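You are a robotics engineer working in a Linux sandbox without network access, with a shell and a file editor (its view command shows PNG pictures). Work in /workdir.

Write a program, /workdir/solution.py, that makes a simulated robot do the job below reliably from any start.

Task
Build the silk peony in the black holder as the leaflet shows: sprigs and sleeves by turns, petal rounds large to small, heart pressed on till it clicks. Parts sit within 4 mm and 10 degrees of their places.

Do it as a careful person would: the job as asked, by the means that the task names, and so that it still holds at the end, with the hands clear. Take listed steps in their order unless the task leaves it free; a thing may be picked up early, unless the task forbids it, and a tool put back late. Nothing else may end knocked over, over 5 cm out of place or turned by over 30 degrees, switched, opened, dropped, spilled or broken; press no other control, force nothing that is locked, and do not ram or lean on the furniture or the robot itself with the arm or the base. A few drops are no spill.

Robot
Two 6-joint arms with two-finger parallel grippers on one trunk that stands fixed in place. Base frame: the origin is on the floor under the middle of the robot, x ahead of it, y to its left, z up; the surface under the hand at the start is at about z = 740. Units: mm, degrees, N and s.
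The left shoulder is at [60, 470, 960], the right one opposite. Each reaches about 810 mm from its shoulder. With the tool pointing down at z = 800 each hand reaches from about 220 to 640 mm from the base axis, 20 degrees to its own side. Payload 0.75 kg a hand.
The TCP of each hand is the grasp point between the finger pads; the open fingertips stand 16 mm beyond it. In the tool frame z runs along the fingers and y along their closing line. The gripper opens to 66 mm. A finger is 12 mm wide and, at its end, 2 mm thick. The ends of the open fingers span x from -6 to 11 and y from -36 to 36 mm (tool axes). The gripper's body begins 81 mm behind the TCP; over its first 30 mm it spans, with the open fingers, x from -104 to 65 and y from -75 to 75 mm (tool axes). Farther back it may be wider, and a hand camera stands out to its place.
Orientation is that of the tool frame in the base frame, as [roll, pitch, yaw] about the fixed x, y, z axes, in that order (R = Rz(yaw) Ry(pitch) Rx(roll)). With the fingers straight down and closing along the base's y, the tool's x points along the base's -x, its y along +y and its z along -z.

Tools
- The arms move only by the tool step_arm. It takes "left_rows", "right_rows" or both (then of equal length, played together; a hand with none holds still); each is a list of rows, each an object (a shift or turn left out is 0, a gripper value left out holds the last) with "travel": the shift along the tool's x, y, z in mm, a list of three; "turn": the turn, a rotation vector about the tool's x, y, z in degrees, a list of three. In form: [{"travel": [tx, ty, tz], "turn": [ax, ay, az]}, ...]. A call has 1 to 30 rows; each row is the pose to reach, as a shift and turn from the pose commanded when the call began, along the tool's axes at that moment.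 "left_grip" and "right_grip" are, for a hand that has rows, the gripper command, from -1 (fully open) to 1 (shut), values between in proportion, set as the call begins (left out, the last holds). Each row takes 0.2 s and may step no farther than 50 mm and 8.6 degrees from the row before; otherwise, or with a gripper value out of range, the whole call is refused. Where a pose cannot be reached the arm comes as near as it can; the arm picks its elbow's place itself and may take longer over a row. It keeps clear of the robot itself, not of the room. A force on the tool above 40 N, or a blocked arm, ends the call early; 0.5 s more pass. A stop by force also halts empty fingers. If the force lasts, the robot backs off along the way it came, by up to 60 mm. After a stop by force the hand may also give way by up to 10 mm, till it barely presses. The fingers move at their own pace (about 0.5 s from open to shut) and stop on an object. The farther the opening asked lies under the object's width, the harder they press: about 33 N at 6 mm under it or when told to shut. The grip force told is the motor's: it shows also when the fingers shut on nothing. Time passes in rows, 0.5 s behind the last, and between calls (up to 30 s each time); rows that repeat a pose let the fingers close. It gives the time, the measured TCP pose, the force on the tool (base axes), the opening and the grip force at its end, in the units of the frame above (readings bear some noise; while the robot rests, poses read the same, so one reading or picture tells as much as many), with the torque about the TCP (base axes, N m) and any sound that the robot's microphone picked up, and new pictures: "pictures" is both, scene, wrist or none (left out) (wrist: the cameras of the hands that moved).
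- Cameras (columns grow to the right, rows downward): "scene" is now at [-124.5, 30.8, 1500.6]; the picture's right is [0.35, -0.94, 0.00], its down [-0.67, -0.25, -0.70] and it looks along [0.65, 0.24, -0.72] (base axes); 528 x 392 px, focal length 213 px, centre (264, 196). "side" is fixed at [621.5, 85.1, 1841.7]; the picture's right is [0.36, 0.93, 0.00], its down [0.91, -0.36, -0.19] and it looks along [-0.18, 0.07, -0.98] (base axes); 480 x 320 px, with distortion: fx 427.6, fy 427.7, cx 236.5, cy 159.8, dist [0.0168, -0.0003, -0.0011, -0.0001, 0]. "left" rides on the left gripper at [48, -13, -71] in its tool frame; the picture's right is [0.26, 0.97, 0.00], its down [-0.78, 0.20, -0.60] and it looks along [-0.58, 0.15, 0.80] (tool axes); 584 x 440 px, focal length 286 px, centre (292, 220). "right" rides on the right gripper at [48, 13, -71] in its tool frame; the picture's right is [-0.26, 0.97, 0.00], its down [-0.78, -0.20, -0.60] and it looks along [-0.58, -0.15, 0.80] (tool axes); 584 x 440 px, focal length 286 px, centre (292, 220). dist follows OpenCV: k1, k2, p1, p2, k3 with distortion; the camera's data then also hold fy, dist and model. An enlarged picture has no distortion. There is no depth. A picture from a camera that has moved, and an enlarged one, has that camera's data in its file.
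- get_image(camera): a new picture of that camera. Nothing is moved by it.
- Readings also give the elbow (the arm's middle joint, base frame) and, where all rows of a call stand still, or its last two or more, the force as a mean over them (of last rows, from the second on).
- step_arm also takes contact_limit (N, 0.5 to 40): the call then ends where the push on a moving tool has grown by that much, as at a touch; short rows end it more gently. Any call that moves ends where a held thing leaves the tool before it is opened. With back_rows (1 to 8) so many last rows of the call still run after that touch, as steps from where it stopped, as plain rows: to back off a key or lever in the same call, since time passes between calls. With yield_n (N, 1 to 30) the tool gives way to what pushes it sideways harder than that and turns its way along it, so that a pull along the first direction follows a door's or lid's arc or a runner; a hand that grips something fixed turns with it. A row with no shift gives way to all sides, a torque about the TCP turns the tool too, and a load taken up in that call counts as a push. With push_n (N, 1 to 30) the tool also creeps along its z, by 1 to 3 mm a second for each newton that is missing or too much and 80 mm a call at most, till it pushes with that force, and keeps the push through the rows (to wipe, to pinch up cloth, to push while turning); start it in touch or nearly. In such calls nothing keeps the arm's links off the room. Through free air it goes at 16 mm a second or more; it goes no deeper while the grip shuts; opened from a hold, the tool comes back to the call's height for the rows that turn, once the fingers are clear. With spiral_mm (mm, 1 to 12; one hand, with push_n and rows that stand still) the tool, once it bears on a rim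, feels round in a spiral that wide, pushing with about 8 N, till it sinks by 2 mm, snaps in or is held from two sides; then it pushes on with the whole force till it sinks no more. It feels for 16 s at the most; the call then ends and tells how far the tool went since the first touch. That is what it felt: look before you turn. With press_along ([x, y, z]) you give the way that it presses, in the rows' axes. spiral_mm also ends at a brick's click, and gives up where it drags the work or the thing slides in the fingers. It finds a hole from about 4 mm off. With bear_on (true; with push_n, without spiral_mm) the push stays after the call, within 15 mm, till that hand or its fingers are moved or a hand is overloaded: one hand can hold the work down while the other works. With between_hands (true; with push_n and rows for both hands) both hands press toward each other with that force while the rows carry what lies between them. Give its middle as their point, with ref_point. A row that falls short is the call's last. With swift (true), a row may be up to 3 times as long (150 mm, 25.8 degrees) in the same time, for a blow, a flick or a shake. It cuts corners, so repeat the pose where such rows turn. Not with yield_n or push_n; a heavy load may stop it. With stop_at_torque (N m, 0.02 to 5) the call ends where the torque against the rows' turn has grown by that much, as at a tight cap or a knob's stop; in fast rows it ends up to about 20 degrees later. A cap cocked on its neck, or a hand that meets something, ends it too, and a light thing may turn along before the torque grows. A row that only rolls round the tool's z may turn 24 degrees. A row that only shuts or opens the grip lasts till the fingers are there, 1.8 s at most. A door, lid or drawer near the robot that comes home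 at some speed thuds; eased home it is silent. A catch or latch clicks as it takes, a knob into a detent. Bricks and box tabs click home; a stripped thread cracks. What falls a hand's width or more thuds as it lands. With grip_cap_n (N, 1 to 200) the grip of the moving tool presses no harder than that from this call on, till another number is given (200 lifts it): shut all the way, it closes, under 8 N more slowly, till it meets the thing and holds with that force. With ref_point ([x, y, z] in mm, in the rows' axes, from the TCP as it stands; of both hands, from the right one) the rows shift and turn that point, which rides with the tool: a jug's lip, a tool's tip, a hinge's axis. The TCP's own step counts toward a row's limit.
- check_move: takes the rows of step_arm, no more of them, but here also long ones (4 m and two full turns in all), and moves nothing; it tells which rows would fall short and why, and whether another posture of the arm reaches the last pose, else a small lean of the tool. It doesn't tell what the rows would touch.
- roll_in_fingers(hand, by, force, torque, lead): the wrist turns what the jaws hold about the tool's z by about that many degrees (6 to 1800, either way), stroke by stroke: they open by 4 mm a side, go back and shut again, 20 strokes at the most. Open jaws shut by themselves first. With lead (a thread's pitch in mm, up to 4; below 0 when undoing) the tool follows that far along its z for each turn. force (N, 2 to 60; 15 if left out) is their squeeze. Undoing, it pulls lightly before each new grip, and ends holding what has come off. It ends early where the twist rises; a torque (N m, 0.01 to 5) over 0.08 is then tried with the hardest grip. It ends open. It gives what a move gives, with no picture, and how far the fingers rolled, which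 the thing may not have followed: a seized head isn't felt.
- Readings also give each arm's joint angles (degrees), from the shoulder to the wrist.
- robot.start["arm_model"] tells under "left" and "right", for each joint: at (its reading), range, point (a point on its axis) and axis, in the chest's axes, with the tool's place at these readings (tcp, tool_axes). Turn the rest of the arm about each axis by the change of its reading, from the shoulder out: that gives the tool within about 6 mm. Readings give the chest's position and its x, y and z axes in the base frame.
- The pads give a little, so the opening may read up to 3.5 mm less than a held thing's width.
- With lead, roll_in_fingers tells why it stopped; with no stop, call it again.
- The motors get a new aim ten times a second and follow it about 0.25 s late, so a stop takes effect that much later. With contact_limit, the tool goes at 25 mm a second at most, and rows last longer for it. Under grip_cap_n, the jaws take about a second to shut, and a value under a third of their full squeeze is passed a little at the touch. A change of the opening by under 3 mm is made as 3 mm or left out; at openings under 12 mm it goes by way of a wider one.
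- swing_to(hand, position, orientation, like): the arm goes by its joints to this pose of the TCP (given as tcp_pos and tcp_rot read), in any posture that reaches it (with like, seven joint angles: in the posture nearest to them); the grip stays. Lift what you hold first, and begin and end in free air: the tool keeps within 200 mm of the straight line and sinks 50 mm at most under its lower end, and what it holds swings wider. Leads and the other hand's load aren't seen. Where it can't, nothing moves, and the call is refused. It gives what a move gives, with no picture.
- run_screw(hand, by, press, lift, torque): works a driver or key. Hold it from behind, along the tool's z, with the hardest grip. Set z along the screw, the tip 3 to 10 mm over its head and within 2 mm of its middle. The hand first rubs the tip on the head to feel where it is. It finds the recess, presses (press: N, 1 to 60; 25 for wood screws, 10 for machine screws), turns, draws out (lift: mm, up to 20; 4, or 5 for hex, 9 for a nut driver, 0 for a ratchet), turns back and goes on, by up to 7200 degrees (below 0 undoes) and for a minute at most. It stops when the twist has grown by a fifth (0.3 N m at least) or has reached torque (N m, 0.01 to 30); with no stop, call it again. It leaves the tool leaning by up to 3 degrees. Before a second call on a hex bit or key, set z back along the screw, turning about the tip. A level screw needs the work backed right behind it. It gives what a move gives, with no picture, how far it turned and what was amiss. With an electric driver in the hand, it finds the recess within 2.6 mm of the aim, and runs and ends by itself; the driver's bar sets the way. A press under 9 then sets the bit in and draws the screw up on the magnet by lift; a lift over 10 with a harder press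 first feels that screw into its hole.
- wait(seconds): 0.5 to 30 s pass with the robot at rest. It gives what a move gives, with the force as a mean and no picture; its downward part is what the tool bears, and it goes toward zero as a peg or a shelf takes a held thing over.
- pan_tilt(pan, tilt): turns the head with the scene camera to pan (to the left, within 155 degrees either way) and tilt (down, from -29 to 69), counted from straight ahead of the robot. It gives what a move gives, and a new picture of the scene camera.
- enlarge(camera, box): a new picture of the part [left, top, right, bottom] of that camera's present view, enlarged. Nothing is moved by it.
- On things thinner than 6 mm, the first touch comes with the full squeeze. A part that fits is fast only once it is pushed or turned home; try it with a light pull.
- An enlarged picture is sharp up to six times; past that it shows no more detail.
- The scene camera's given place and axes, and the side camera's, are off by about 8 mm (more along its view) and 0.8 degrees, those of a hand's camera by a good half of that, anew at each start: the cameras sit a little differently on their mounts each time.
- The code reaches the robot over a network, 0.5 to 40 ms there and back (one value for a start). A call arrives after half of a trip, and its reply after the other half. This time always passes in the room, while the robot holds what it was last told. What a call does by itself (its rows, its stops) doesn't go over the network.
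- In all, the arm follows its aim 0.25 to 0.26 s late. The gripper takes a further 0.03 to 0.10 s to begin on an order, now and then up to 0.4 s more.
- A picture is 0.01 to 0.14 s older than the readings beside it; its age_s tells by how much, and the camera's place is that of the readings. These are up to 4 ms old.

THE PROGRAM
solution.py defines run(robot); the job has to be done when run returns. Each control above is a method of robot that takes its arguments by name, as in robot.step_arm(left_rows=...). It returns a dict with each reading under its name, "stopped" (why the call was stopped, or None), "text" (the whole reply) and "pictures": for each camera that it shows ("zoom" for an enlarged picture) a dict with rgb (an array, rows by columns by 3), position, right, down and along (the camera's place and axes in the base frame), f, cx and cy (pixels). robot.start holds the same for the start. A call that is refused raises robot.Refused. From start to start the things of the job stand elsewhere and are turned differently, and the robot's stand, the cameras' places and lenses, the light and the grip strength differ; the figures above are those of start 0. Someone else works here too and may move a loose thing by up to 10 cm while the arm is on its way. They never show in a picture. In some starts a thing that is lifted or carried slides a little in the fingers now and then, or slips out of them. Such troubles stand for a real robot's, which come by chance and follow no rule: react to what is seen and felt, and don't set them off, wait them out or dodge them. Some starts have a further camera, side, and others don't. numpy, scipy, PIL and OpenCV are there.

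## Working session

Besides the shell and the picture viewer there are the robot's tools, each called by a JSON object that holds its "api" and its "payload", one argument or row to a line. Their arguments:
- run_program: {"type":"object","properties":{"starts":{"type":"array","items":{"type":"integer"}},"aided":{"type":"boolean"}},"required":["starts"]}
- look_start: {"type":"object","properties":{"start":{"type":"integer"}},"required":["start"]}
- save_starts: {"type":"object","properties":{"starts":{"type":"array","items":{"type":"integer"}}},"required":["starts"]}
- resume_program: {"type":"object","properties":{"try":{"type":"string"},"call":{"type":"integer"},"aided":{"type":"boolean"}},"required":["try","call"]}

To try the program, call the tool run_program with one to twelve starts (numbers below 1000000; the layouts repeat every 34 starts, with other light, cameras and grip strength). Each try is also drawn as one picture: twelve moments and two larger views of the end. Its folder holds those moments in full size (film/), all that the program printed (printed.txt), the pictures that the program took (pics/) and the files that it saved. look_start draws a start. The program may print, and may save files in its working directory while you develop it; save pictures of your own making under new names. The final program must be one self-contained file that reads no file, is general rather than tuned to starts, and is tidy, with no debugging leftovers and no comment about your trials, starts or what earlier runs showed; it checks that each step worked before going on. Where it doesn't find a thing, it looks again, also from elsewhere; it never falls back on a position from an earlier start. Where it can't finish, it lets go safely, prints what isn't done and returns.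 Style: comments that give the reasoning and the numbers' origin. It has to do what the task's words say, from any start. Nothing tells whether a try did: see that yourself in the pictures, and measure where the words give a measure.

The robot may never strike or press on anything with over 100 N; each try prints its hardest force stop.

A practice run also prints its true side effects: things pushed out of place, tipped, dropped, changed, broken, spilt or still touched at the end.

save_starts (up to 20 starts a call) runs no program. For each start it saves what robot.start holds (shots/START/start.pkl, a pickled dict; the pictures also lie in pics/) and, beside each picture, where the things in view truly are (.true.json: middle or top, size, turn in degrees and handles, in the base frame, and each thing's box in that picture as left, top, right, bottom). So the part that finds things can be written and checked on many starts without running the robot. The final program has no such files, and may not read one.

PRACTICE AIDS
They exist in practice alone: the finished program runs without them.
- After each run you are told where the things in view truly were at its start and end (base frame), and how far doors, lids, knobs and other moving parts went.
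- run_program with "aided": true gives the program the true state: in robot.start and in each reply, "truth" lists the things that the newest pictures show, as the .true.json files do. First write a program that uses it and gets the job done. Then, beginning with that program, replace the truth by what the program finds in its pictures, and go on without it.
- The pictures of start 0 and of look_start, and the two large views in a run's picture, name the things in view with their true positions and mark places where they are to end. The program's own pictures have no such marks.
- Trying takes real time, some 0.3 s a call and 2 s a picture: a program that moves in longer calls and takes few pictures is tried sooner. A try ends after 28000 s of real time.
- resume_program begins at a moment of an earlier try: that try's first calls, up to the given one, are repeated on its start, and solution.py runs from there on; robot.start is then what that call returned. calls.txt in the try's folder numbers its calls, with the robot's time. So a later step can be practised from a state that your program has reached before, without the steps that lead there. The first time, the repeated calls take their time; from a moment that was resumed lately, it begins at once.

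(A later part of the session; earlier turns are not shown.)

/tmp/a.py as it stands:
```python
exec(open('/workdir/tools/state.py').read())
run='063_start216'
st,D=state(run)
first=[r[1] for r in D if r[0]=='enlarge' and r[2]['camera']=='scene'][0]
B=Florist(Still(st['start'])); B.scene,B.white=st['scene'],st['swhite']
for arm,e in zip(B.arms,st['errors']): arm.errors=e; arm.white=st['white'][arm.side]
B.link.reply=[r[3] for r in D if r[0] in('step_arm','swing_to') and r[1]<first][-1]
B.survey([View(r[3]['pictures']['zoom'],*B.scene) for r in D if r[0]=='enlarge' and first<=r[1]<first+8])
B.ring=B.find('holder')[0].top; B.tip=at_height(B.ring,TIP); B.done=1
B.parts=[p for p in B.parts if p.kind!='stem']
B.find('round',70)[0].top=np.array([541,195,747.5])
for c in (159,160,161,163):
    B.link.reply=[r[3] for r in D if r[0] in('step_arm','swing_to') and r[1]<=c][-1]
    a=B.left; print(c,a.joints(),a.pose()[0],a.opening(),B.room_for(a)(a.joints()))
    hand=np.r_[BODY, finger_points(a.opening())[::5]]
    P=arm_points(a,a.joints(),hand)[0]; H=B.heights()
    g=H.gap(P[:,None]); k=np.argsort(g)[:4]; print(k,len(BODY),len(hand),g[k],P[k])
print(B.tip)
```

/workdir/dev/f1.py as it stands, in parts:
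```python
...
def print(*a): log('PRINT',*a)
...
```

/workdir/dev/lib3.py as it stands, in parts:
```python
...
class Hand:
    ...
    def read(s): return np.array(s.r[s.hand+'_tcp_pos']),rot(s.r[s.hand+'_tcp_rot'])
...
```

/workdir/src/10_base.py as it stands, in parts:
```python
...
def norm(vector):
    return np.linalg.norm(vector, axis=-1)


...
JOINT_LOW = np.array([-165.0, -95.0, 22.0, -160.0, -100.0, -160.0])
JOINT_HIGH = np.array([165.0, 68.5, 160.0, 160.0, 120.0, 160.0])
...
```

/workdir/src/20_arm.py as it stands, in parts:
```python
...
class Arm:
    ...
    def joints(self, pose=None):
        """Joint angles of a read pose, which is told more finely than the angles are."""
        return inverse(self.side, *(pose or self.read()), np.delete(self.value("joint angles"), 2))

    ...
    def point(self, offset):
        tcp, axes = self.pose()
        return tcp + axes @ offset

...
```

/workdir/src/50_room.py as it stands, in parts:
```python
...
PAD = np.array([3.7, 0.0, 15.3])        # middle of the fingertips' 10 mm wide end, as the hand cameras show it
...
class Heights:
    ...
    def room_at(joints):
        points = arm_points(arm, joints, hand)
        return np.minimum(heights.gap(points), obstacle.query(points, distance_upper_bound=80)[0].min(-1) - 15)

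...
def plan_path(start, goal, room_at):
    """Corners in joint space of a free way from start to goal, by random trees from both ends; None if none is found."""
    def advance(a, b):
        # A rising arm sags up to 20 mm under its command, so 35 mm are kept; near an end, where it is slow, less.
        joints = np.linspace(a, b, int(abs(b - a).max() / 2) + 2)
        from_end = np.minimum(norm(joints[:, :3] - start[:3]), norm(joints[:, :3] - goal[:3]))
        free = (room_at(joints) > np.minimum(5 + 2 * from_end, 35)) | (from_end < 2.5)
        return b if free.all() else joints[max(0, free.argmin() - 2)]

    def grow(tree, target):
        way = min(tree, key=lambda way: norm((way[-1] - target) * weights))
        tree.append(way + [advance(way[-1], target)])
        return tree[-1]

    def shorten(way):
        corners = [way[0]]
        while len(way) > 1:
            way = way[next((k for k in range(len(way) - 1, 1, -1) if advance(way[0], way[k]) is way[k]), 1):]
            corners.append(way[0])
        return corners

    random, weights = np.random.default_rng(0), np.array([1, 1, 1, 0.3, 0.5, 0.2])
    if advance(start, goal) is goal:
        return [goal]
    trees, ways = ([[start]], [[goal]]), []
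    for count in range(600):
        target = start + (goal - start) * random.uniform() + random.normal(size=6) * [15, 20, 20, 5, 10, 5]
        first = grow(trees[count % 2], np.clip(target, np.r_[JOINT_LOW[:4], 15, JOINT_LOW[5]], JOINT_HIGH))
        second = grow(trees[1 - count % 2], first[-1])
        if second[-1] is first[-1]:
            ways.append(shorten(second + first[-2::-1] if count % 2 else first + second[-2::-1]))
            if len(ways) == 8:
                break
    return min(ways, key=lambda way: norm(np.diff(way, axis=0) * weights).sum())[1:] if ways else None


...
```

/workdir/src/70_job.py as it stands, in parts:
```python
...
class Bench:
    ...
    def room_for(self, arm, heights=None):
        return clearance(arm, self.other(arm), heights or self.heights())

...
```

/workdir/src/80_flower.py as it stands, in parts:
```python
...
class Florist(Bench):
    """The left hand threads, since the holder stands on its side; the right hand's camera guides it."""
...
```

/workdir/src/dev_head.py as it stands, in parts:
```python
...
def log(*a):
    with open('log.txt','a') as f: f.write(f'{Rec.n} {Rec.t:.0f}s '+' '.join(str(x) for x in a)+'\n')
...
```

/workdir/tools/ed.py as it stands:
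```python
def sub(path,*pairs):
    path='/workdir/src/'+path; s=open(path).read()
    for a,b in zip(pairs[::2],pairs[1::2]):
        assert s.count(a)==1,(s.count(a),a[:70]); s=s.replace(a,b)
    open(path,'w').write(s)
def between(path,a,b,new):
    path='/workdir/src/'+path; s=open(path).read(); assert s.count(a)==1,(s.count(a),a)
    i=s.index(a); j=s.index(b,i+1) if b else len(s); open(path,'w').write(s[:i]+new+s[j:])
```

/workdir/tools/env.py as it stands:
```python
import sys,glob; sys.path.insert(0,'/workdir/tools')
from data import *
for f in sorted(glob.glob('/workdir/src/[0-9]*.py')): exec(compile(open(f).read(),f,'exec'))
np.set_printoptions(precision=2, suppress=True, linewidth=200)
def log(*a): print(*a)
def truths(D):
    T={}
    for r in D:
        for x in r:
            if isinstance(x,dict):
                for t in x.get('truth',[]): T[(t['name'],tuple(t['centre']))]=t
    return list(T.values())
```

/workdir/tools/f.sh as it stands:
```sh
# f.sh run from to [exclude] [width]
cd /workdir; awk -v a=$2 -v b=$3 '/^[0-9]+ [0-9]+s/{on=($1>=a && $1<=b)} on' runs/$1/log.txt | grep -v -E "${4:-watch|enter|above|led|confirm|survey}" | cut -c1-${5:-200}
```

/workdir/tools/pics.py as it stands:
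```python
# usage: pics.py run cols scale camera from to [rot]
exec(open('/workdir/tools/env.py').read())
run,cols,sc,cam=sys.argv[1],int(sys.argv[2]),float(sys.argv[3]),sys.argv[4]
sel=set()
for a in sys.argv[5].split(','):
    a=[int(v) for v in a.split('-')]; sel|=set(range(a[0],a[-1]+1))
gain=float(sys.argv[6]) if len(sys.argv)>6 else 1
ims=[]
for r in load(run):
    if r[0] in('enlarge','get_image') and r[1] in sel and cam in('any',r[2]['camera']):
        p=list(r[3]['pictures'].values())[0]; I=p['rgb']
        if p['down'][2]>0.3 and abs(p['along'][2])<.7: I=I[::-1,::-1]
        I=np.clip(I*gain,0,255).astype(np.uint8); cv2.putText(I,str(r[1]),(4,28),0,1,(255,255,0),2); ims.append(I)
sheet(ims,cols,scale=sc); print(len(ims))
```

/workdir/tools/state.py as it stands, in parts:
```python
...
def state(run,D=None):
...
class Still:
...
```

```bash
cd /workdir; python3 - <<'E'
exec(open('tools/ed.py').read())
sub('50_room.py','''        from_end = np.minimum(norm(joints[:, :3] - start[:3]), norm(joints[:, :3] - goal[:3]))
        free = (room_at(joints) > np.minimum(5 + 2 * from_end, 35)) | (from_end < 2.5)
''','''        gone, left = norm(joints[:, :3] - start[:3]), norm(joints[:, :3] - goal[:3])
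        free = (room_at(joints) > np.minimum(np.minimum(first + 2 * gone, 5 + 2 * left), 35)) | (np.minimum(gone, left) < 2.5)
''','''    random, weights = np.random.default_rng(0), np.array([1, 1, 1, 0.3, 0.5, 0.2])
''','''    random, weights = np.random.default_rng(0), np.array([1, 1, 1, 0.3, 0.5, 0.2])
    first = np.clip(room_at(start)[0], -30, 5)      # an arm that starts within the margins only has to draw away
''','''        first = grow(trees[count % 2], np.clip(target, np.r_[JOINT_LOW[:4], 15, JOINT_LOW[5]], JOINT_HIGH))
        second = grow(trees[1 - count % 2], first[-1])
        if second[-1] is first[-1]:
            ways.append(shorten(second + first[-2::-1] if count % 2 else first + second[-2::-1]))
''','''        one = grow(trees[count % 2], np.clip(target, np.r_[JOINT_LOW[:4], 15, JOINT_LOW[5]], JOINT_HIGH))
        other = grow(trees[1 - count % 2], one[-1])
        if other[-1] is one[-1]:
            ways.append(shorten(other + one[-2::-1] if count % 2 else one + other[-2::-1]))
''')
E
cat >> /tmp/a.py <<'E'
import time; t=time.time()
print(plan_path(a.joints(), np.array([-14.07,-29.86,114.78,2.04,84.23,-7.36]), B.room_for(a)), time.time()-t)
E
python3 /tmp/a.py 2>&1 | cut -c1-250 | tail -2
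sh tools/f.sh 063_start213 780 935 "enter|opened|survey|confirm" 200; sh tools/f.sh 063_start219 1030 1230 "enter|opened|survey|confirm|travel" 200
```

```text
[427.37 151.72 986.  ]
[array([-14.07, -29.86, 114.78,   2.04,  84.23,  -7.36])] 0.07067251205444336
790 1026s travel left [  0.64  41.64  81.17 -37.57  12.32  44.68] 1
794 1033s inspect 122 mm petal round [784.77 518.69 753.88] [-3.63  4.02  6.38] 1.9950049477246052
802 1040s SHORT 1 ['out of reach, approached as far as the arm can: row 1 (row 1: joint 2 at its end (1 is at the shoulder); short by 4.0 mm and 0.0 degrees)']
802 1040s TROUBLE the left arm stopped short: out of reach
805 1043s travel left [-14.81 -29.25 114.91   2.33  89.93  -0.95] 1
819 1053s travel left [  0.64  41.64  81.17 -37.57  12.32  44.68] 1
823 1059s inspect 122 mm petal round [780.42 517.39 756.73] [-7.98  2.73  9.23] 2.3458327046505087
829 1065s down [ 1.2  -0.37  1.47] [-0.24  0.61  0.35] [2.9 5.6 6.2 4.6 6.  7. ]
830 1066s gripped 122 mm petal round 0.0 3.508872988507584 52 [-0.78 -0.   -0.62] [ 7.62 -0.   17.47]
830 1066s TROUBLE the 122 mm petal round was not gripped
833 1069s travel left [-14.81 -29.25 114.91   2.33  89.93  -0.95] 1
847 1078s travel left [  0.64  41.64  81.17 -37.57  12.32  44.68] 1
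851 1085s inspect 122 mm petal round [776.75 516.21 759.59] [-11.64   1.54  12.09] 1.9748614051593398
858 1091s down [0.62 0.47 1.76] [-0.04  0.64  0.35] [3.8 4.2 5.8 4.8 5.6 6.  6. ]
859 1092s gripped 122 mm petal round 0.0 3.508872988507584 52 [-0.78  0.   -0.62] [ 8.87  0.   16.62]
859 1092s TROUBLE the 122 mm petal round was not gripped
862 1095s travel left [-14.81 -29.25 114.91   2.33  89.93  -0.95] 1
876 1104s travel left [  0.64  41.64  81.17 -37.57  12.32  44.68] 1
880 1111s inspect 122 mm petal round [779.15 517.03 758.05] [-9.25  2.37 10.55] 2.029923999388087
887 1118s down [0.36 0.1  0.01] [-0.06  0.13  0.14] [0.  5.4 6.  5.8 5.2 6.6 5.8]
888 1119s gripped 122 mm petal round 0.0 3.508872988507584 52 [-0.79  0.   -0.62] [ 9.52 -0.   17.9 ]
888 1119s TROUBLE the 122 mm petal round was not gripped
891 1122s travel left [-14.81 -29.25 114.91   2.33  89.93  -0.95] 1
905 1131s travel left [-5.14 60.36 57.08  2.96 13.07  0.9 ] 1
909 1136s inspect 122 mm petal round [798.17 518.18 743.15] [ 7.78  2.52 -4.35] 0.10828319224187458
919 1145s down [-0.68 -0.46 -0.26] [-0.01 -0.08  0.11] [5.  6.1 6.5 6.7 6.5 7.  6.5 4.7 2.5 1.7]
920 1146s gripped 122 mm petal round 11.4 3.577388740117027 55 [-0.82 -0.   -0.57] [10.49 -0.   17.1 ]
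921 1147s travel left [ 18.45  18.29  80.91  51.25  51.15 -64.2 ] 2
925 1154s watch [(10, 205), (75, 205)]
925 1154s travel right [  39.49   44.19   63.42   90.36   34.92 -107.53] 1
927 1160s watching [-1.53 -1.08  2.85] True
928 1160s travel right [ 72.35  56.21  40.67 -82.71  45.98  84.05] 2
930 1166s watching [-0.65 -1.22 -0.23] True
931 1166s sight 122 mm petal round mouth [-0.3  -0.09  0.84] 0.02 end [ 1.02 -2.15  0.66] 0.13
931 1166s travel right [ -9.48 -30.13 114.12  -2.9   83.91  -5.86] 2
1031 1464s outline stamen [391.25   4.1  745.02] [0.3  0.94 0.16] 0.1916731247438881
1031 1464s inspect stamen [391.25   4.1  745.02] [ 1.1   0.91 -3.94] 0.1916731247438881
1039 1472s down [0.8  0.1  3.07] [-0.07  0.1  -0.03] [3.1 2.8 3.  3.9 3.1 2.7 2.4 1.4]
1047 1481s down [ 1.36 -0.13  0.14] [-0.7  -0.66 -0.04] [-2.7  1.9  3.7  2.7  2.2  3.6  3.7]
1048 1482s gripped stamen 19.5 72.44192221301263 0 [-0.99 -0.   -0.16] [13.77 -0.   12.57]
1054 1494s watch [(10, 260), (80, 205)]
1056 1500s watching [-0.29 -0.74 -1.4 ] True
1059 1504s watching [-0.35 -0.07  0.61] True
1060 1504s TROUBLE the underside of the stamen is not in sight
1078 1526s watch [(10, 260), (90, 260)]
1080 1531s watching [-2.3  -0.31 -0.63] True
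1083 1535s watching [ 0.81 -0.61  5.94] False
1084 1536s watching [ 0.78 -1.73  5.03] True
1085 1536s TROUBLE the underside of the stamen is not in sight
1108 1564s down [-0.63  1.27 -0.8 ] [-0.06 -0.24 -0.24] [3.3 3.8 3.2 2.9 2.  3.2 5.7 6.3]
1115 1572s outline stamen [403.63  14.29 741.52] [ 0.87 -0.49  0.11] 1.7368888786167567
1115 1572s inspect stamen [403.63  14.29 741.52] [ 1.96 -4.61 -6.1 ] 1.7368888786167567
1123 1580s down [-0.84  0.31  2.46] [-0.13  0.04  0.3 ] [3.3 2.3 2.9 3.7 3.1 3.2 3.9 2.4]
1130 1588s down [ 1.   -0.51 -0.43] [-1.39 -1.11 -0.2 ] [-3.4 -2.5  1.4  4.5  4.3  3.8]
1131 1589s gripped stamen 19.9 -29.201616233360497 0 [-1.    0.   -0.08] [12.85 -0.   13.56]
1136 1599s watch [(10, 260), (80, 205)]
1138 1604s watching [-1.45 -1.36  4.17] True
1141 1608s watching [ 0.35 -0.47  0.31] True
1142 1608s sight stamen mouth [-0.27  0.34 -0.11] 0.39 end [ 0.68 -4.03  8.46] 6.05
1142 1608s TROUBLE the two views of the stamen disagree
1160 1630s watch [(20, 205), (90, 260)]
1162 1635s watching [-1.55  0.02  5.27] True
1165 1639s watching [-0.63 -1.34  2.5 ] True
1166 1639s sight stamen mouth [-0.36  0.48  0.03] 0.17 end [ 1.44 -3.22  8.04] 5.8
1166 1639s TROUBLE the two views of the stamen disagree
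1189 1667s down [-1.1   1.73 -0.52] [-0.64 -0.49 -0.29] [2.9 3.  3.4 3.3 2.6 3.6 4.1 6.3]
1196 1674s outline stamen None None inf
1196 1674s TROUBLE the stamen is not where it was, or stands on its head
1215 1695s outline stamen [407.36  10.97 741.75] [ 0.5  -0.81  0.3 ] 0.29283005759722786
1215 1695s inspect stamen [407.36  10.97 741.75] [ 6.44 -2.04 -5.25] 0.29283005759722786
1220 1700s outline stamen [403.55  13.39 744.44] [ 0.55 -0.8   0.22] 0.19326428762784723
1220 1700s inspect stamen [403.55  13.39 744.44] [ 1.09 -0.22 -4.01] 0.19326428762784723
1227 1707s down [ 0.19  1.3  -0.73] [0.02 0.22 0.5 ] [3.4 3.4 1.7 2.9 3.8 2.8 3.4]
1228 1709s gripped stamen 19.9 -55.68747082947988 0 [-0.98 -0.   -0.22] [15.13  0.   14.04]
```

```bash
cd /workdir; python3 tools/pics.py 063_start219 6 0.55 any 1025-1031,1057-1060,1081-1085,1110-1115,1139-1142,1163-1166,1192-1196,1216-1245; sh tools/f.sh 063_start219 0 1031 "enter|opened|survey|confirm|travel|watch" 200 | grep -A6 -i stamen | head -40;  sh tools/f.sh 063_start219 1228 1270 "enter|opened|survey|confirm|travel" 200
```

```text
18
69 102s relocate stamen right [ 444.75 -226.04  747.  ] [ 397. -318.  747.] 17.377732930576734
74 128s outline stamen [ 445.75 -225.67  747.31] [-0.31 -0.88  0.35] 0.10811627788305732
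74 128s inspect stamen [ 445.75 -225.67  747.31] [1.   0.37 0.31] 0.10811627788305732
74 128s blocked sprig
74 128s relocate stamen right [ 444.94 -225.54  748.55] [ 555.9  -288.15  748.96] 25.81452990865226
79 140s outline stamen [ 445.37 -226.18  746.58] [-0.28 -0.95  0.17] 0.17698892404423489
79 140s inspect stamen [ 445.37 -226.18  746.58] [ 0.43 -0.64 -1.97] 0.17698892404423489
87 147s down [-0.68 -0.34  0.34] [ 0.47 -0.55  0.33] [-3.7  1.4  3.4  4.2  3.6  3.7  3.8  4. ]
88 149s gripped stamen 19.5 -106.44637374088111 0 [-0.98 -0.   -0.18] [12.93 -0.   14.11]
98 163s down [-2.58 -0.64 -0.49] [-0.01 -0.65  0.08] [3.4 3.1 3.3 3.7 4.3 4.  6.7 8.1]
106 182s outline stem [296.76 256.41 755.55] [ 0.12 -0.99 -0.02] 0.37915004348851
106 182s inspect stem [296.76 256.41 755.55] [ 0.1  -1.92 -1.45] 0.37915004348851
112 187s down [ 0.3  -0.22 -0.63] [0.09 0.09 0.2 ] [2.9 4.3 3.9 5.1 5.2 5.2]
113 188s gripped stem 9.8 -83.33919725006174 -30 [-0.87 -0.   -0.5 ] [49.05 -0.   37.1 ]
124 208s sight stem mouth [-0.89 -0.04  0.18] 0.03 end [-0.27  1.19  0.59] 0.13
--
1002 1421s relocate stamen right [ 555.9  -288.15  748.96] [390.15   3.19 748.96] 70.81452990865226
1007 1428s outline stamen [ 559.64 -287.85  745.11] [0.86 0.48 0.18] 0.14685169817958785
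1007 1428s inspect stamen [ 559.64 -287.85  745.11] [ 3.74  0.3  -3.85] 0.14685169817958785
1014 1435s down [ 0.55  0.46 -0.12] [0.06 0.22 0.22] [2.  3.5 2.8 2.9 3.1 3.7 3.8]
1015 1437s gripped stamen 19.5 29.026259822100155 0 [-0.98 -0.   -0.18] [14.74 -0.   14.13]
1023 1448s down [-0.75 -0.46 -0.04] [ 0.56 -0.29  0.02] [3.9 2.4 2.7 2.7 3.2 5.2]
1031 1464s outline stamen [391.25   4.1  745.02] [0.3  0.94 0.16] 0.1916731247438881
1031 1464s inspect stamen [391.25   4.1  745.02] [ 1.1   0.91 -3.94] 0.1916731247438881
1228 1709s gripped stamen 19.9 -55.68747082947988 0 [-0.98 -0.   -0.22] [15.13  0.   14.04]
1233 1718s watch [(10, 260), (80, 205)]
1235 1723s watching [-1.17 -1.25  2.62] True
1238 1727s watching [ 0.79 -1.76  6.68] True
1239 1727s sight stamen mouth [ 0.04  0.49 -0.11] 0.16 end [ 1.05  0.8  -0.52] 0.11
1250 1742s above 4 [ 0.24  0.12 -2.68]
1253 1744s led 5.376816333682669 [0.39 0.13 5.71]
1263 1762s outline heart [ 279.74 -139.78  753.41] [ 0.   -0.01  1.  ] 0.155612414434594
1263 1762s inspect heart [ 279.74 -139.78  753.41] [ 0.34 -2.39 -2.59] 0.155612414434594
1269 1768s down [-0.16 -0.59 -0.22] [-0.32 -0.15  0.52] [3.3 3.6 2.  3.7 2.5 3.5]
1270 1769s gripped heart 14.4 -85.13926615026902 24 [-0.41  0.   -0.91] [ 8.54 -0.   24.99]
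```

View /workdir/view/a.png

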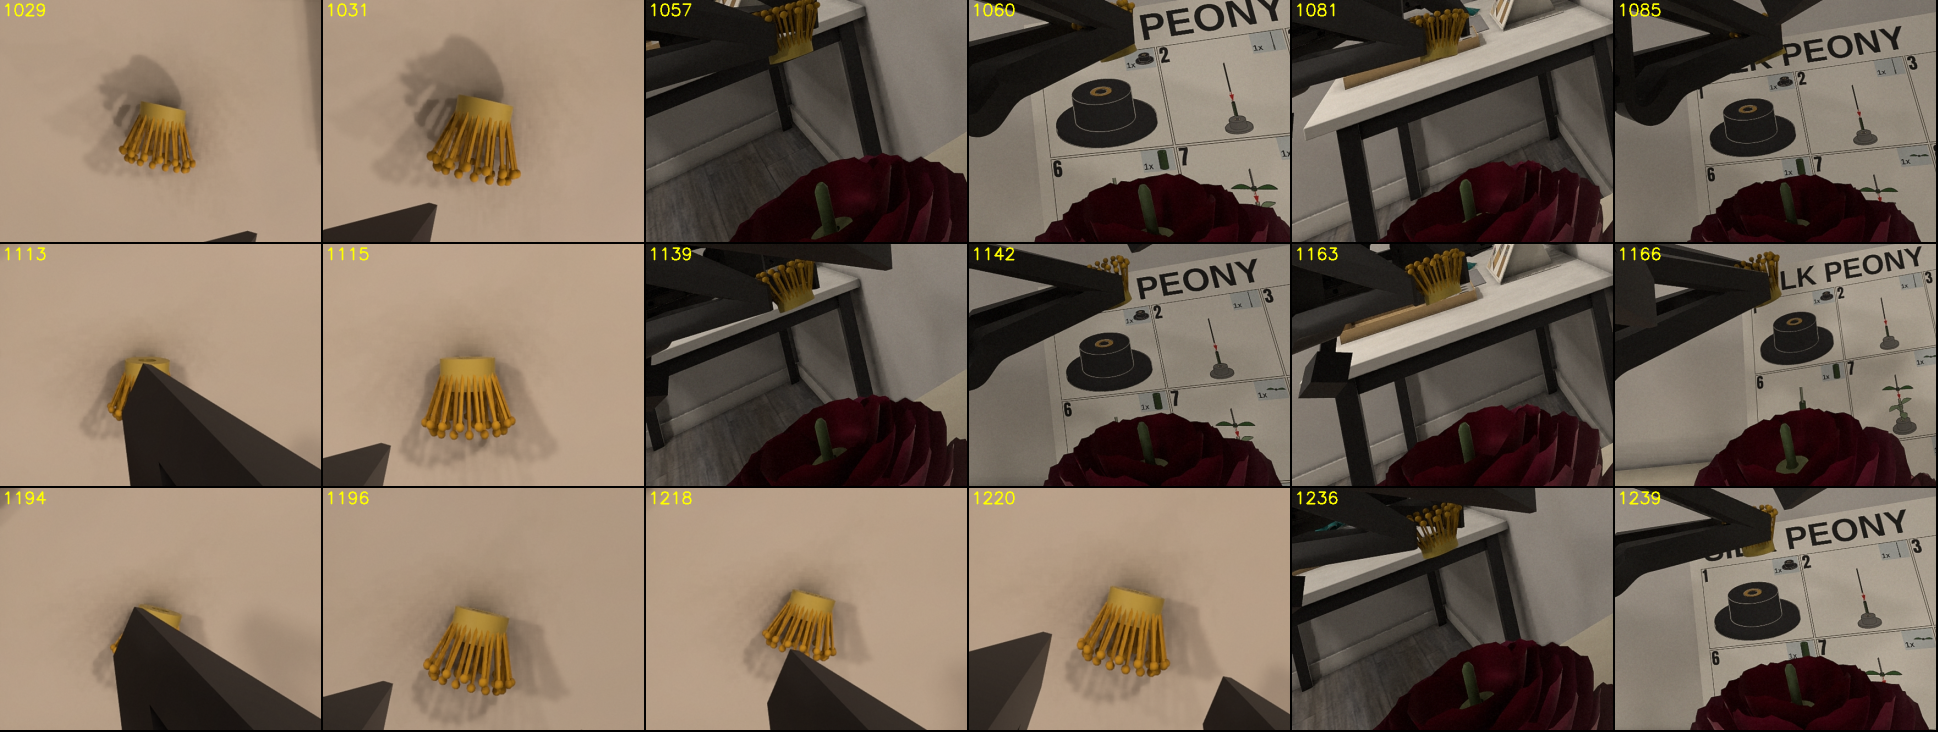

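```bash
cd /workdir; python3 tools/pics.py 063_start213 6 0.55 any 790-794,819-823,847-851,905-909,1355-1371; python3 - <<'E'
import re,glob,numpy as np
rows=[]
for f in glob.glob('/workdir/runs/0[56][13568]_*/log.txt'):
    for l in open(f):
        m=re.match(r'\d+ \d+s inspect (\d+) mm petal round \[(.*?)\] \[(.*?)\] (\S+)',l)
        if m: rows.append((f[14:26],int(m[1]),*map(float,m[2].split()),float(m[4])))
z=np.array([r[4]-747.5 for r in rows]); ms=np.array([r[5] for r in rows])
print(len(rows),np.percentile(z,[0,1,5,50,95,99,100]),np.percentile(ms,[50,90,99,100]))
for r in rows:
    if abs(r[4]-747.5)>4 or r[5]>1.2: print(r[0],r[1],np.round(r[2:],1))
E
sh tools/f.sh 063_start213 1335 1460 "opened|survey|confirm|travel|watch|press" 200
```

```text
8
533 [-11.78    -4.2796  -2.36    -0.35     1.266    7.5288 182.16  ] [0.09546113 0.26580023 1.86649429 2.3458327 ]
063_start211 84 [510.2 142.5 743.4   0. ]
063_start211 42 [ 3.436e+02 -2.110e+01  7.376e+02  3.000e-01]
051_start110 42 [3.661e+02 9.300e+00 7.418e+02 1.000e-01]
058_start174 70 [ 3.781e+02 -6.040e+01  7.434e+02  2.000e-01]
063_start213 122 [778.6 516.8 758.2   1.8]
063_start213 122 [783.5 518.4 754.7   1.8]
063_start213 122 [783.  518.3 755.2   2.2]
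063_start213 122 [784.8 518.7 753.9   2. ]
063_start213 122 [780.4 517.4 756.7   2.3]
063_start213 122 [776.8 516.2 759.6   2. ]
063_start213 122 [779.2 517.  758.    2. ]
063_start213 122 [7.982e+02 5.182e+02 7.432e+02 1.000e-01]
051_start111 122 [789.  521.4 754.8   1.9]
051_start111 122 [8.171e+02 5.281e+02 7.357e+02 3.000e-01]
058_start169 112 [5.496e+02 1.198e+02 9.297e+02 3.000e-01]
058_start171 42 [528.5  12.8 743.4   0. ]
058_start173 70 [5.469e+02 1.611e+02 7.429e+02 2.000e-01]
058_start173 56 [384.7 -19.4 742.7   0. ]
1339 1733s down [0.11 0.03 0.78] [-0.59 -0.79  0.19] [3.1 3.7 4.7 3.5 4.2 4.1 3.4]
1340 1734s gripped heart 14.6 -54.24674729774423 24 [-0.42  0.   -0.91] [ 8.34  0.   24.22]
1351 1752s sight heart mouth [-0.14 -0.12  0.94] 0.33 end [-0.22 -0.33 -0.05] 0.26
1364 1764s above 7 [ 0.27  0.23 -1.56]
1365 1765s enter [-1.05 -0.43 -2.06] [5.6, -3.0, 3.5]
1366 1765s enter [-1.36 -0.3   0.2 ] [10.9, -6.0, 6.9]
1367 1766s enter [-0.62 -0.72  0.19] [15.1, -7.8, 9.0]
1368 1767s enter [-0.76  0.07  0.08] [14.6, -6.9, 10.8]
1369 1768s enter [-0.11  0.01  0.1 ] [13.6, -6.9, 11.7]
1370 1768s enter [-0.7   0.52  0.04] [13.0, -7.1, 11.9]
1371 1770s TROUBLE the heart did not go in
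1395 1795s down [-1.   -0.14 -0.29] [-0.27 -0.28  0.09] [3.4 3.6 4.3 4.7 4.6 3.8 3.5 4.8]
1402 1803s outline heart [436.46  50.05 753.25] [-0.   -0.01  1.  ] 0.13560515679277105
1402 1803s inspect heart [436.46  50.05 753.25] [ 3.46 -0.95 -2.75] 0.13560515679277105
1409 1810s down [-0.26  0.32  0.08] [ 0.05 -0.27 -0.11] [3.8 4.2 4.7 4.  4.9 3.8 5.2]
1410 1811s gripped heart 14.6 -33.32405076776048 24 [-0.41  0.   -0.91] [ 9.76  0.   24.41]
1423 1832s sight heart mouth [ 0.23 -0.54  1.38] 0.41 end [-0.08 -0.51  0.95] 0.12
1437 1845s above 8 [-0.05  0.3  -2.43]
1438 1845s enter [-0.1   0.24 -0.9 ] [10.0, -5.6, 4.2]
1439 1846s enter [-1.36 -0.16  0.67] [8.7, -5.7, 4.7]
1440 1847s enter [ 0.02 -1.04  6.36] [11.2, -6.4, 4.8]
1440 1847s led 0.8004513154332198 [-0.08 -0.38  6.36]
1452 1855s HEARD ['heard: snap']
1453 1858s eased [ 1.67 -0.98  7.71] [3.1, -1.5, -1.3] [ 0.15  0.37 -0.  ]
1458 1868s PRINT The peony is built, and its heart has clicked home.
```

View /workdir/view/a.png

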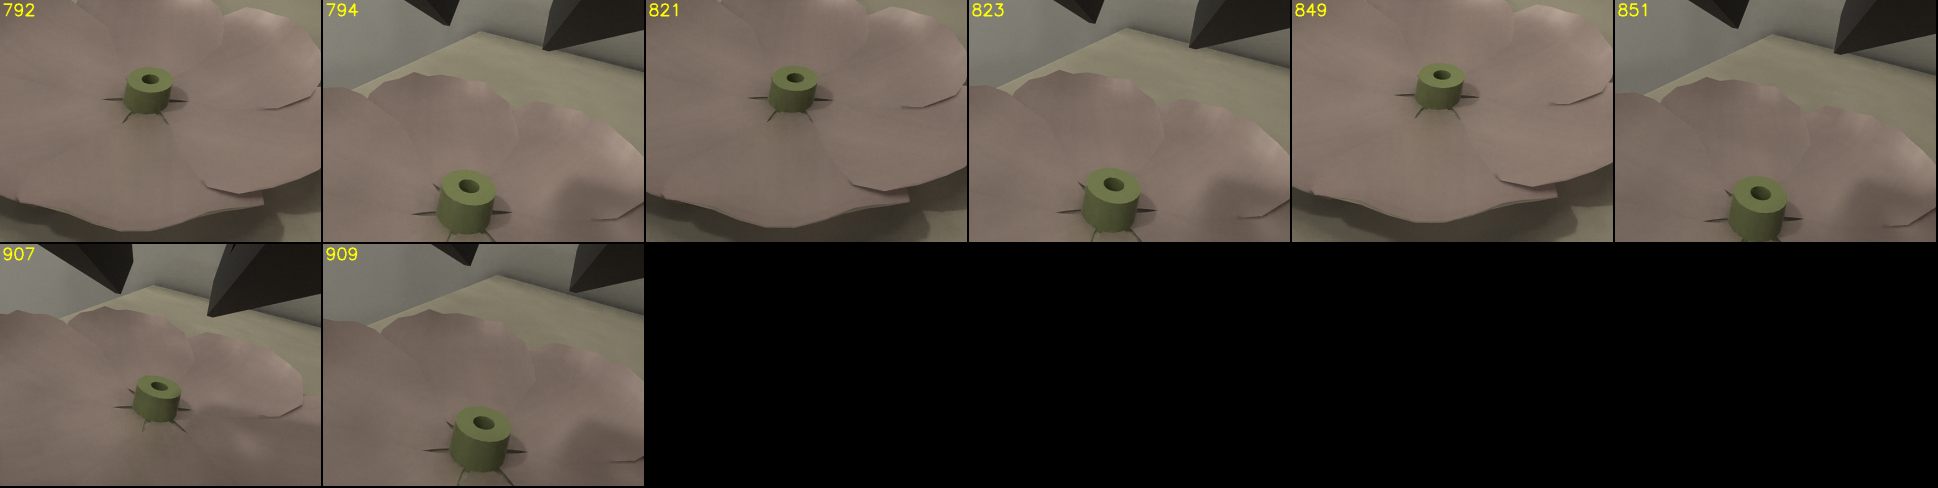

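```bash
cd /workdir; cat > /tmp/b.py <<'E'
exec(open('/workdir/tools/state.py').read())
run='063_start213'
st,D=state(run)
B=Florist(Still(st['start']))
for arm,e in zip(B.arms,st['errors']): arm.errors=e
a=B.left
for r in D:
    if r[0]=='step_arm' and (790<=r[1]<=803 or 909<=r[1]<=920):
        B.link.reply=r[3]; print(r[1],a.joints(),a.point(PAD))
print([ (j['range']) for j in st['start']['arm_model']['left']['joints']] if 'joints' in st['start']['arm_model']['left'] else st['start']['arm_model']['left'].keys())
E
python3 /tmp/b.py | cut -c1-200; sh tools/f.sh 063_start213 740 795 "opened|survey|confirm|watch|press|enter" 200; grep -h SHORT runs/0[56]*/log.txt | cut -c1-150
```

```text
790 [-14.72 -29.39 115.54   2.27  89.78  -0.93] [ 287.32  519.37 1061.33]
791 [  0.54  41.94  81.87 -35.96  12.72  43.3 ] [713.06 461.99 836.44]
793 [ -4.62  60.77  55.38 -11.6   16.03  15.08] [784.38 518.3  791.06]
795 [-5.66 65.41 48.34 -1.19 19.88  4.46] [791.78 525.77 773.57]
796 [-5.73 67.18 46.77  3.49 20.    0.11] [792.75 522.41 762.28]
797 [-5.73 67.86 46.27  3.62 19.13 -0.01] [794.71 522.65 759.95]
798 [-5.76 69.14 45.38  3.76 18.84 -0.16] [794.76 523.05 751.1 ]
799 [-5.62 69.76 44.24  3.43 19.04  0.3 ] [797.2  521.63 751.12]
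800 [-5.46 69.97 44.51  3.06 18.57  0.68] [796.47 519.89 747.82]
801 [-5.44 70.04 44.56  3.04 18.44  0.71] [796.26 519.68 746.82]
802 [-5.42 70.02 44.62  2.76 18.4   1.06] [796.18 519.59 746.73]
803 [-5.45 70.1  44.5   2.98 18.44  0.69] [796.27 519.87 746.42]
910 [-5.05 63.12 54.83  3.94 12.4  -0.31] [787.52 514.04 775.27]
911 [-5.21 65.1  53.15  3.55 12.37  0.44] [788.62 516.53 762.88]
912 [-5.24 66.26 51.8   2.79 12.57  0.97] [790.32 517.34 757.58]
913 [-5.24 67.19 50.87  2.82 12.67  0.95] [791.08 517.47 752.43]
914 [-5.23 67.87 50.23  2.43 12.64  1.4 ] [791.67 517.55 748.74]
915 [-5.22 68.15 49.79  2.13 12.68  1.83] [792.57 517.63 748.28]
916 [-5.   68.59 49.3   1.27 12.84  2.75] [793.03 515.2  745.94]
917 [-4.99 68.66 49.2   1.66 12.76  2.37] [793.4  514.89 745.97]
918 [-5.04 68.58 49.39  2.64 12.55  1.31] [793.26 515.09 746.19]
919 [-5.22 68.55 49.43  2.92 12.45  0.97] [793.3  517.34 746.64]
920 [-5.27 68.48 49.76  4.09 11.89 -0.23] [793.25 517.47 746.73]
dict_keys(['at', 'range', 'point', 'axis', 'slides', 'tcp', 'tool_axes'])
744 987s down [-0.31 -0.66 -0.55] [-0.1   0.23  0.13] [1.1 4.7 6.  6.1 6.3 5.7 5.7]
745 988s gripped 122 mm petal round 0.0 3.508872988507584 52 [-0.79 -0.   -0.61] [11.01 -0.   17.75]
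745 988s TROUBLE the 122 mm petal round was not gripped
748 991s travel left [-14.81 -29.25 114.91   2.33  89.93  -0.95] 1
762 1000s travel left [  0.64  41.64  81.17 -37.57  12.32  44.68] 1
766 1007s inspect 122 mm petal round [783.04 518.34 755.16] [-5.35  3.68  7.66] 2.1781326804694547
773 1013s SHORT 1 ['out of reach, approached as far as the arm can: row 1 (row 1: joint 2 at its end (1 is at the shoulder); short by 5.0 mm and 0.0 degrees)']
773 1013s TROUBLE the left arm stopped short: out of reach
776 1017s travel left [-14.81 -29.25 114.91   2.33  89.93  -0.95] 1
790 1026s travel left [  0.64  41.64  81.17 -37.57  12.32  44.68] 1
794 1033s inspect 122 mm petal round [784.77 518.69 753.88] [-3.63  4.02  6.38] 1.9950049477246052
356 512s SHORT 4 out of reach, approached as far as the arm can: row 1 (row 1: the arm would meet the other arm; short by 3.0 mm and 0.0 degrees)
357 513s SHORT 4 out of reach, approached as far as the arm can: row 1 (row 1: the arm would meet the other arm; short by 3.0 mm and 0.0 degrees)
358 514s SHORT 4 out of reach, approached as far as the arm can: row 2 (row 2: the arm would meet the other arm; short by 6.0 mm and 0.0 degrees)
359 514s SHORT 4 out of reach, approached as far as the arm can: row 1 (row 1: the arm would meet the other arm; short by 3.0 mm and 0.0 degrees)
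452 650s SHORT 30 out of reach, approached as far as the arm can: row 12 (row 12: the arm is stretched; short by 32.0 mm and 6.0 degrees)
455 652s SHORT 30 out of reach, approached as far as the arm can: row 1 (row 1: the arm is stretched; short by 10.0 mm and 1.0 degrees)
456 653s SHORT 30 out of reach, approached as far as the arm can: row 3 (row 3: the arm is stretched; short by 5.0 mm and 1.0 degrees)
457 654s SHORT 7 out of reach, approached as far as the arm can: row 2 (row 2: the arm is stretched; short by 5.0 mm and 1.0 degrees)
458 655s SHORT 30 out of reach, approached as far as the arm can: row 2 (row 2: the arm is stretched; short by 7.0 mm and 1.0 degrees)
459 656s SHORT 30 out of reach, approached as far as the arm can: row 2 (row 2: the arm is stretched; short by 4.0 mm and 1.0 degrees)
460 657s SHORT 5 out of reach, approached as far as the arm can: row 3 (row 3: the arm is stretched; short by 3.0 mm and 1.0 degrees)
470 668s SHORT 30 out of reach, approached as far as the arm can: row 16 (row 16: joint 5 at its end (1 is at the shoulder); short by 33.0 mm and 7.0 
471 668s SHORT 6 out of reach, approached as far as the arm can: row 1 (row 1: joint 5 at its end (1 is at the shoulder); short by 17.0 mm and 5.0 deg
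353 524s SHORT 4 out of reach, approached as far as the arm can: row 2 (row 2: the arm would meet the other arm; short by 6.0 mm and 0.0 degrees)
354 524s SHORT 4 out of reach, approached as far as the arm can: row 2 (row 2: the arm would meet the other arm; short by 6.0 mm and 0.0 degrees)
355 525s SHORT 4 out of reach, approached as far as the arm can: row 2 (row 2: the arm would meet the other arm; short by 6.0 mm and 0.0 degrees)
356 526s SHORT 4 out of reach, approached as far as the arm can: row 1 (row 1: the arm would meet the other arm; short by 3.0 mm and 0.0 degrees)
310 461s SHORT 4 out of reach, approached as far as the arm can: row 3 (row 3: the arm would meet the other arm; short by 6.0 mm and 0.0 degrees)
311 462s SHORT 3 out of reach, approached as far as the arm can: row 1 (row 1: the arm would meet the other arm; short by 3.0 mm and 0.0 degrees)
942 1322s SHORT 23 []
694 939s SHORT 1 []
657 947s SHORT 5 []
811 1139s SHORT 2 []
615 888s SHORT 6 []
809 1147s SHORT 6 []
672 901s SHORT 6 []
990 1308s SHORT 6 []
773 1013s SHORT 1 ['out of reach, approached as far as the arm can: row 1 (row 1: joint 2 at its end (1 is at the shoulder); short by 5.0 mm and 0.0 d
802 1040s SHORT 1 ['out of reach, approached as far as the arm can: row 1 (row 1: joint 2 at its end (1 is at the shoulder); short by 4.0 mm and 0.0 d
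```

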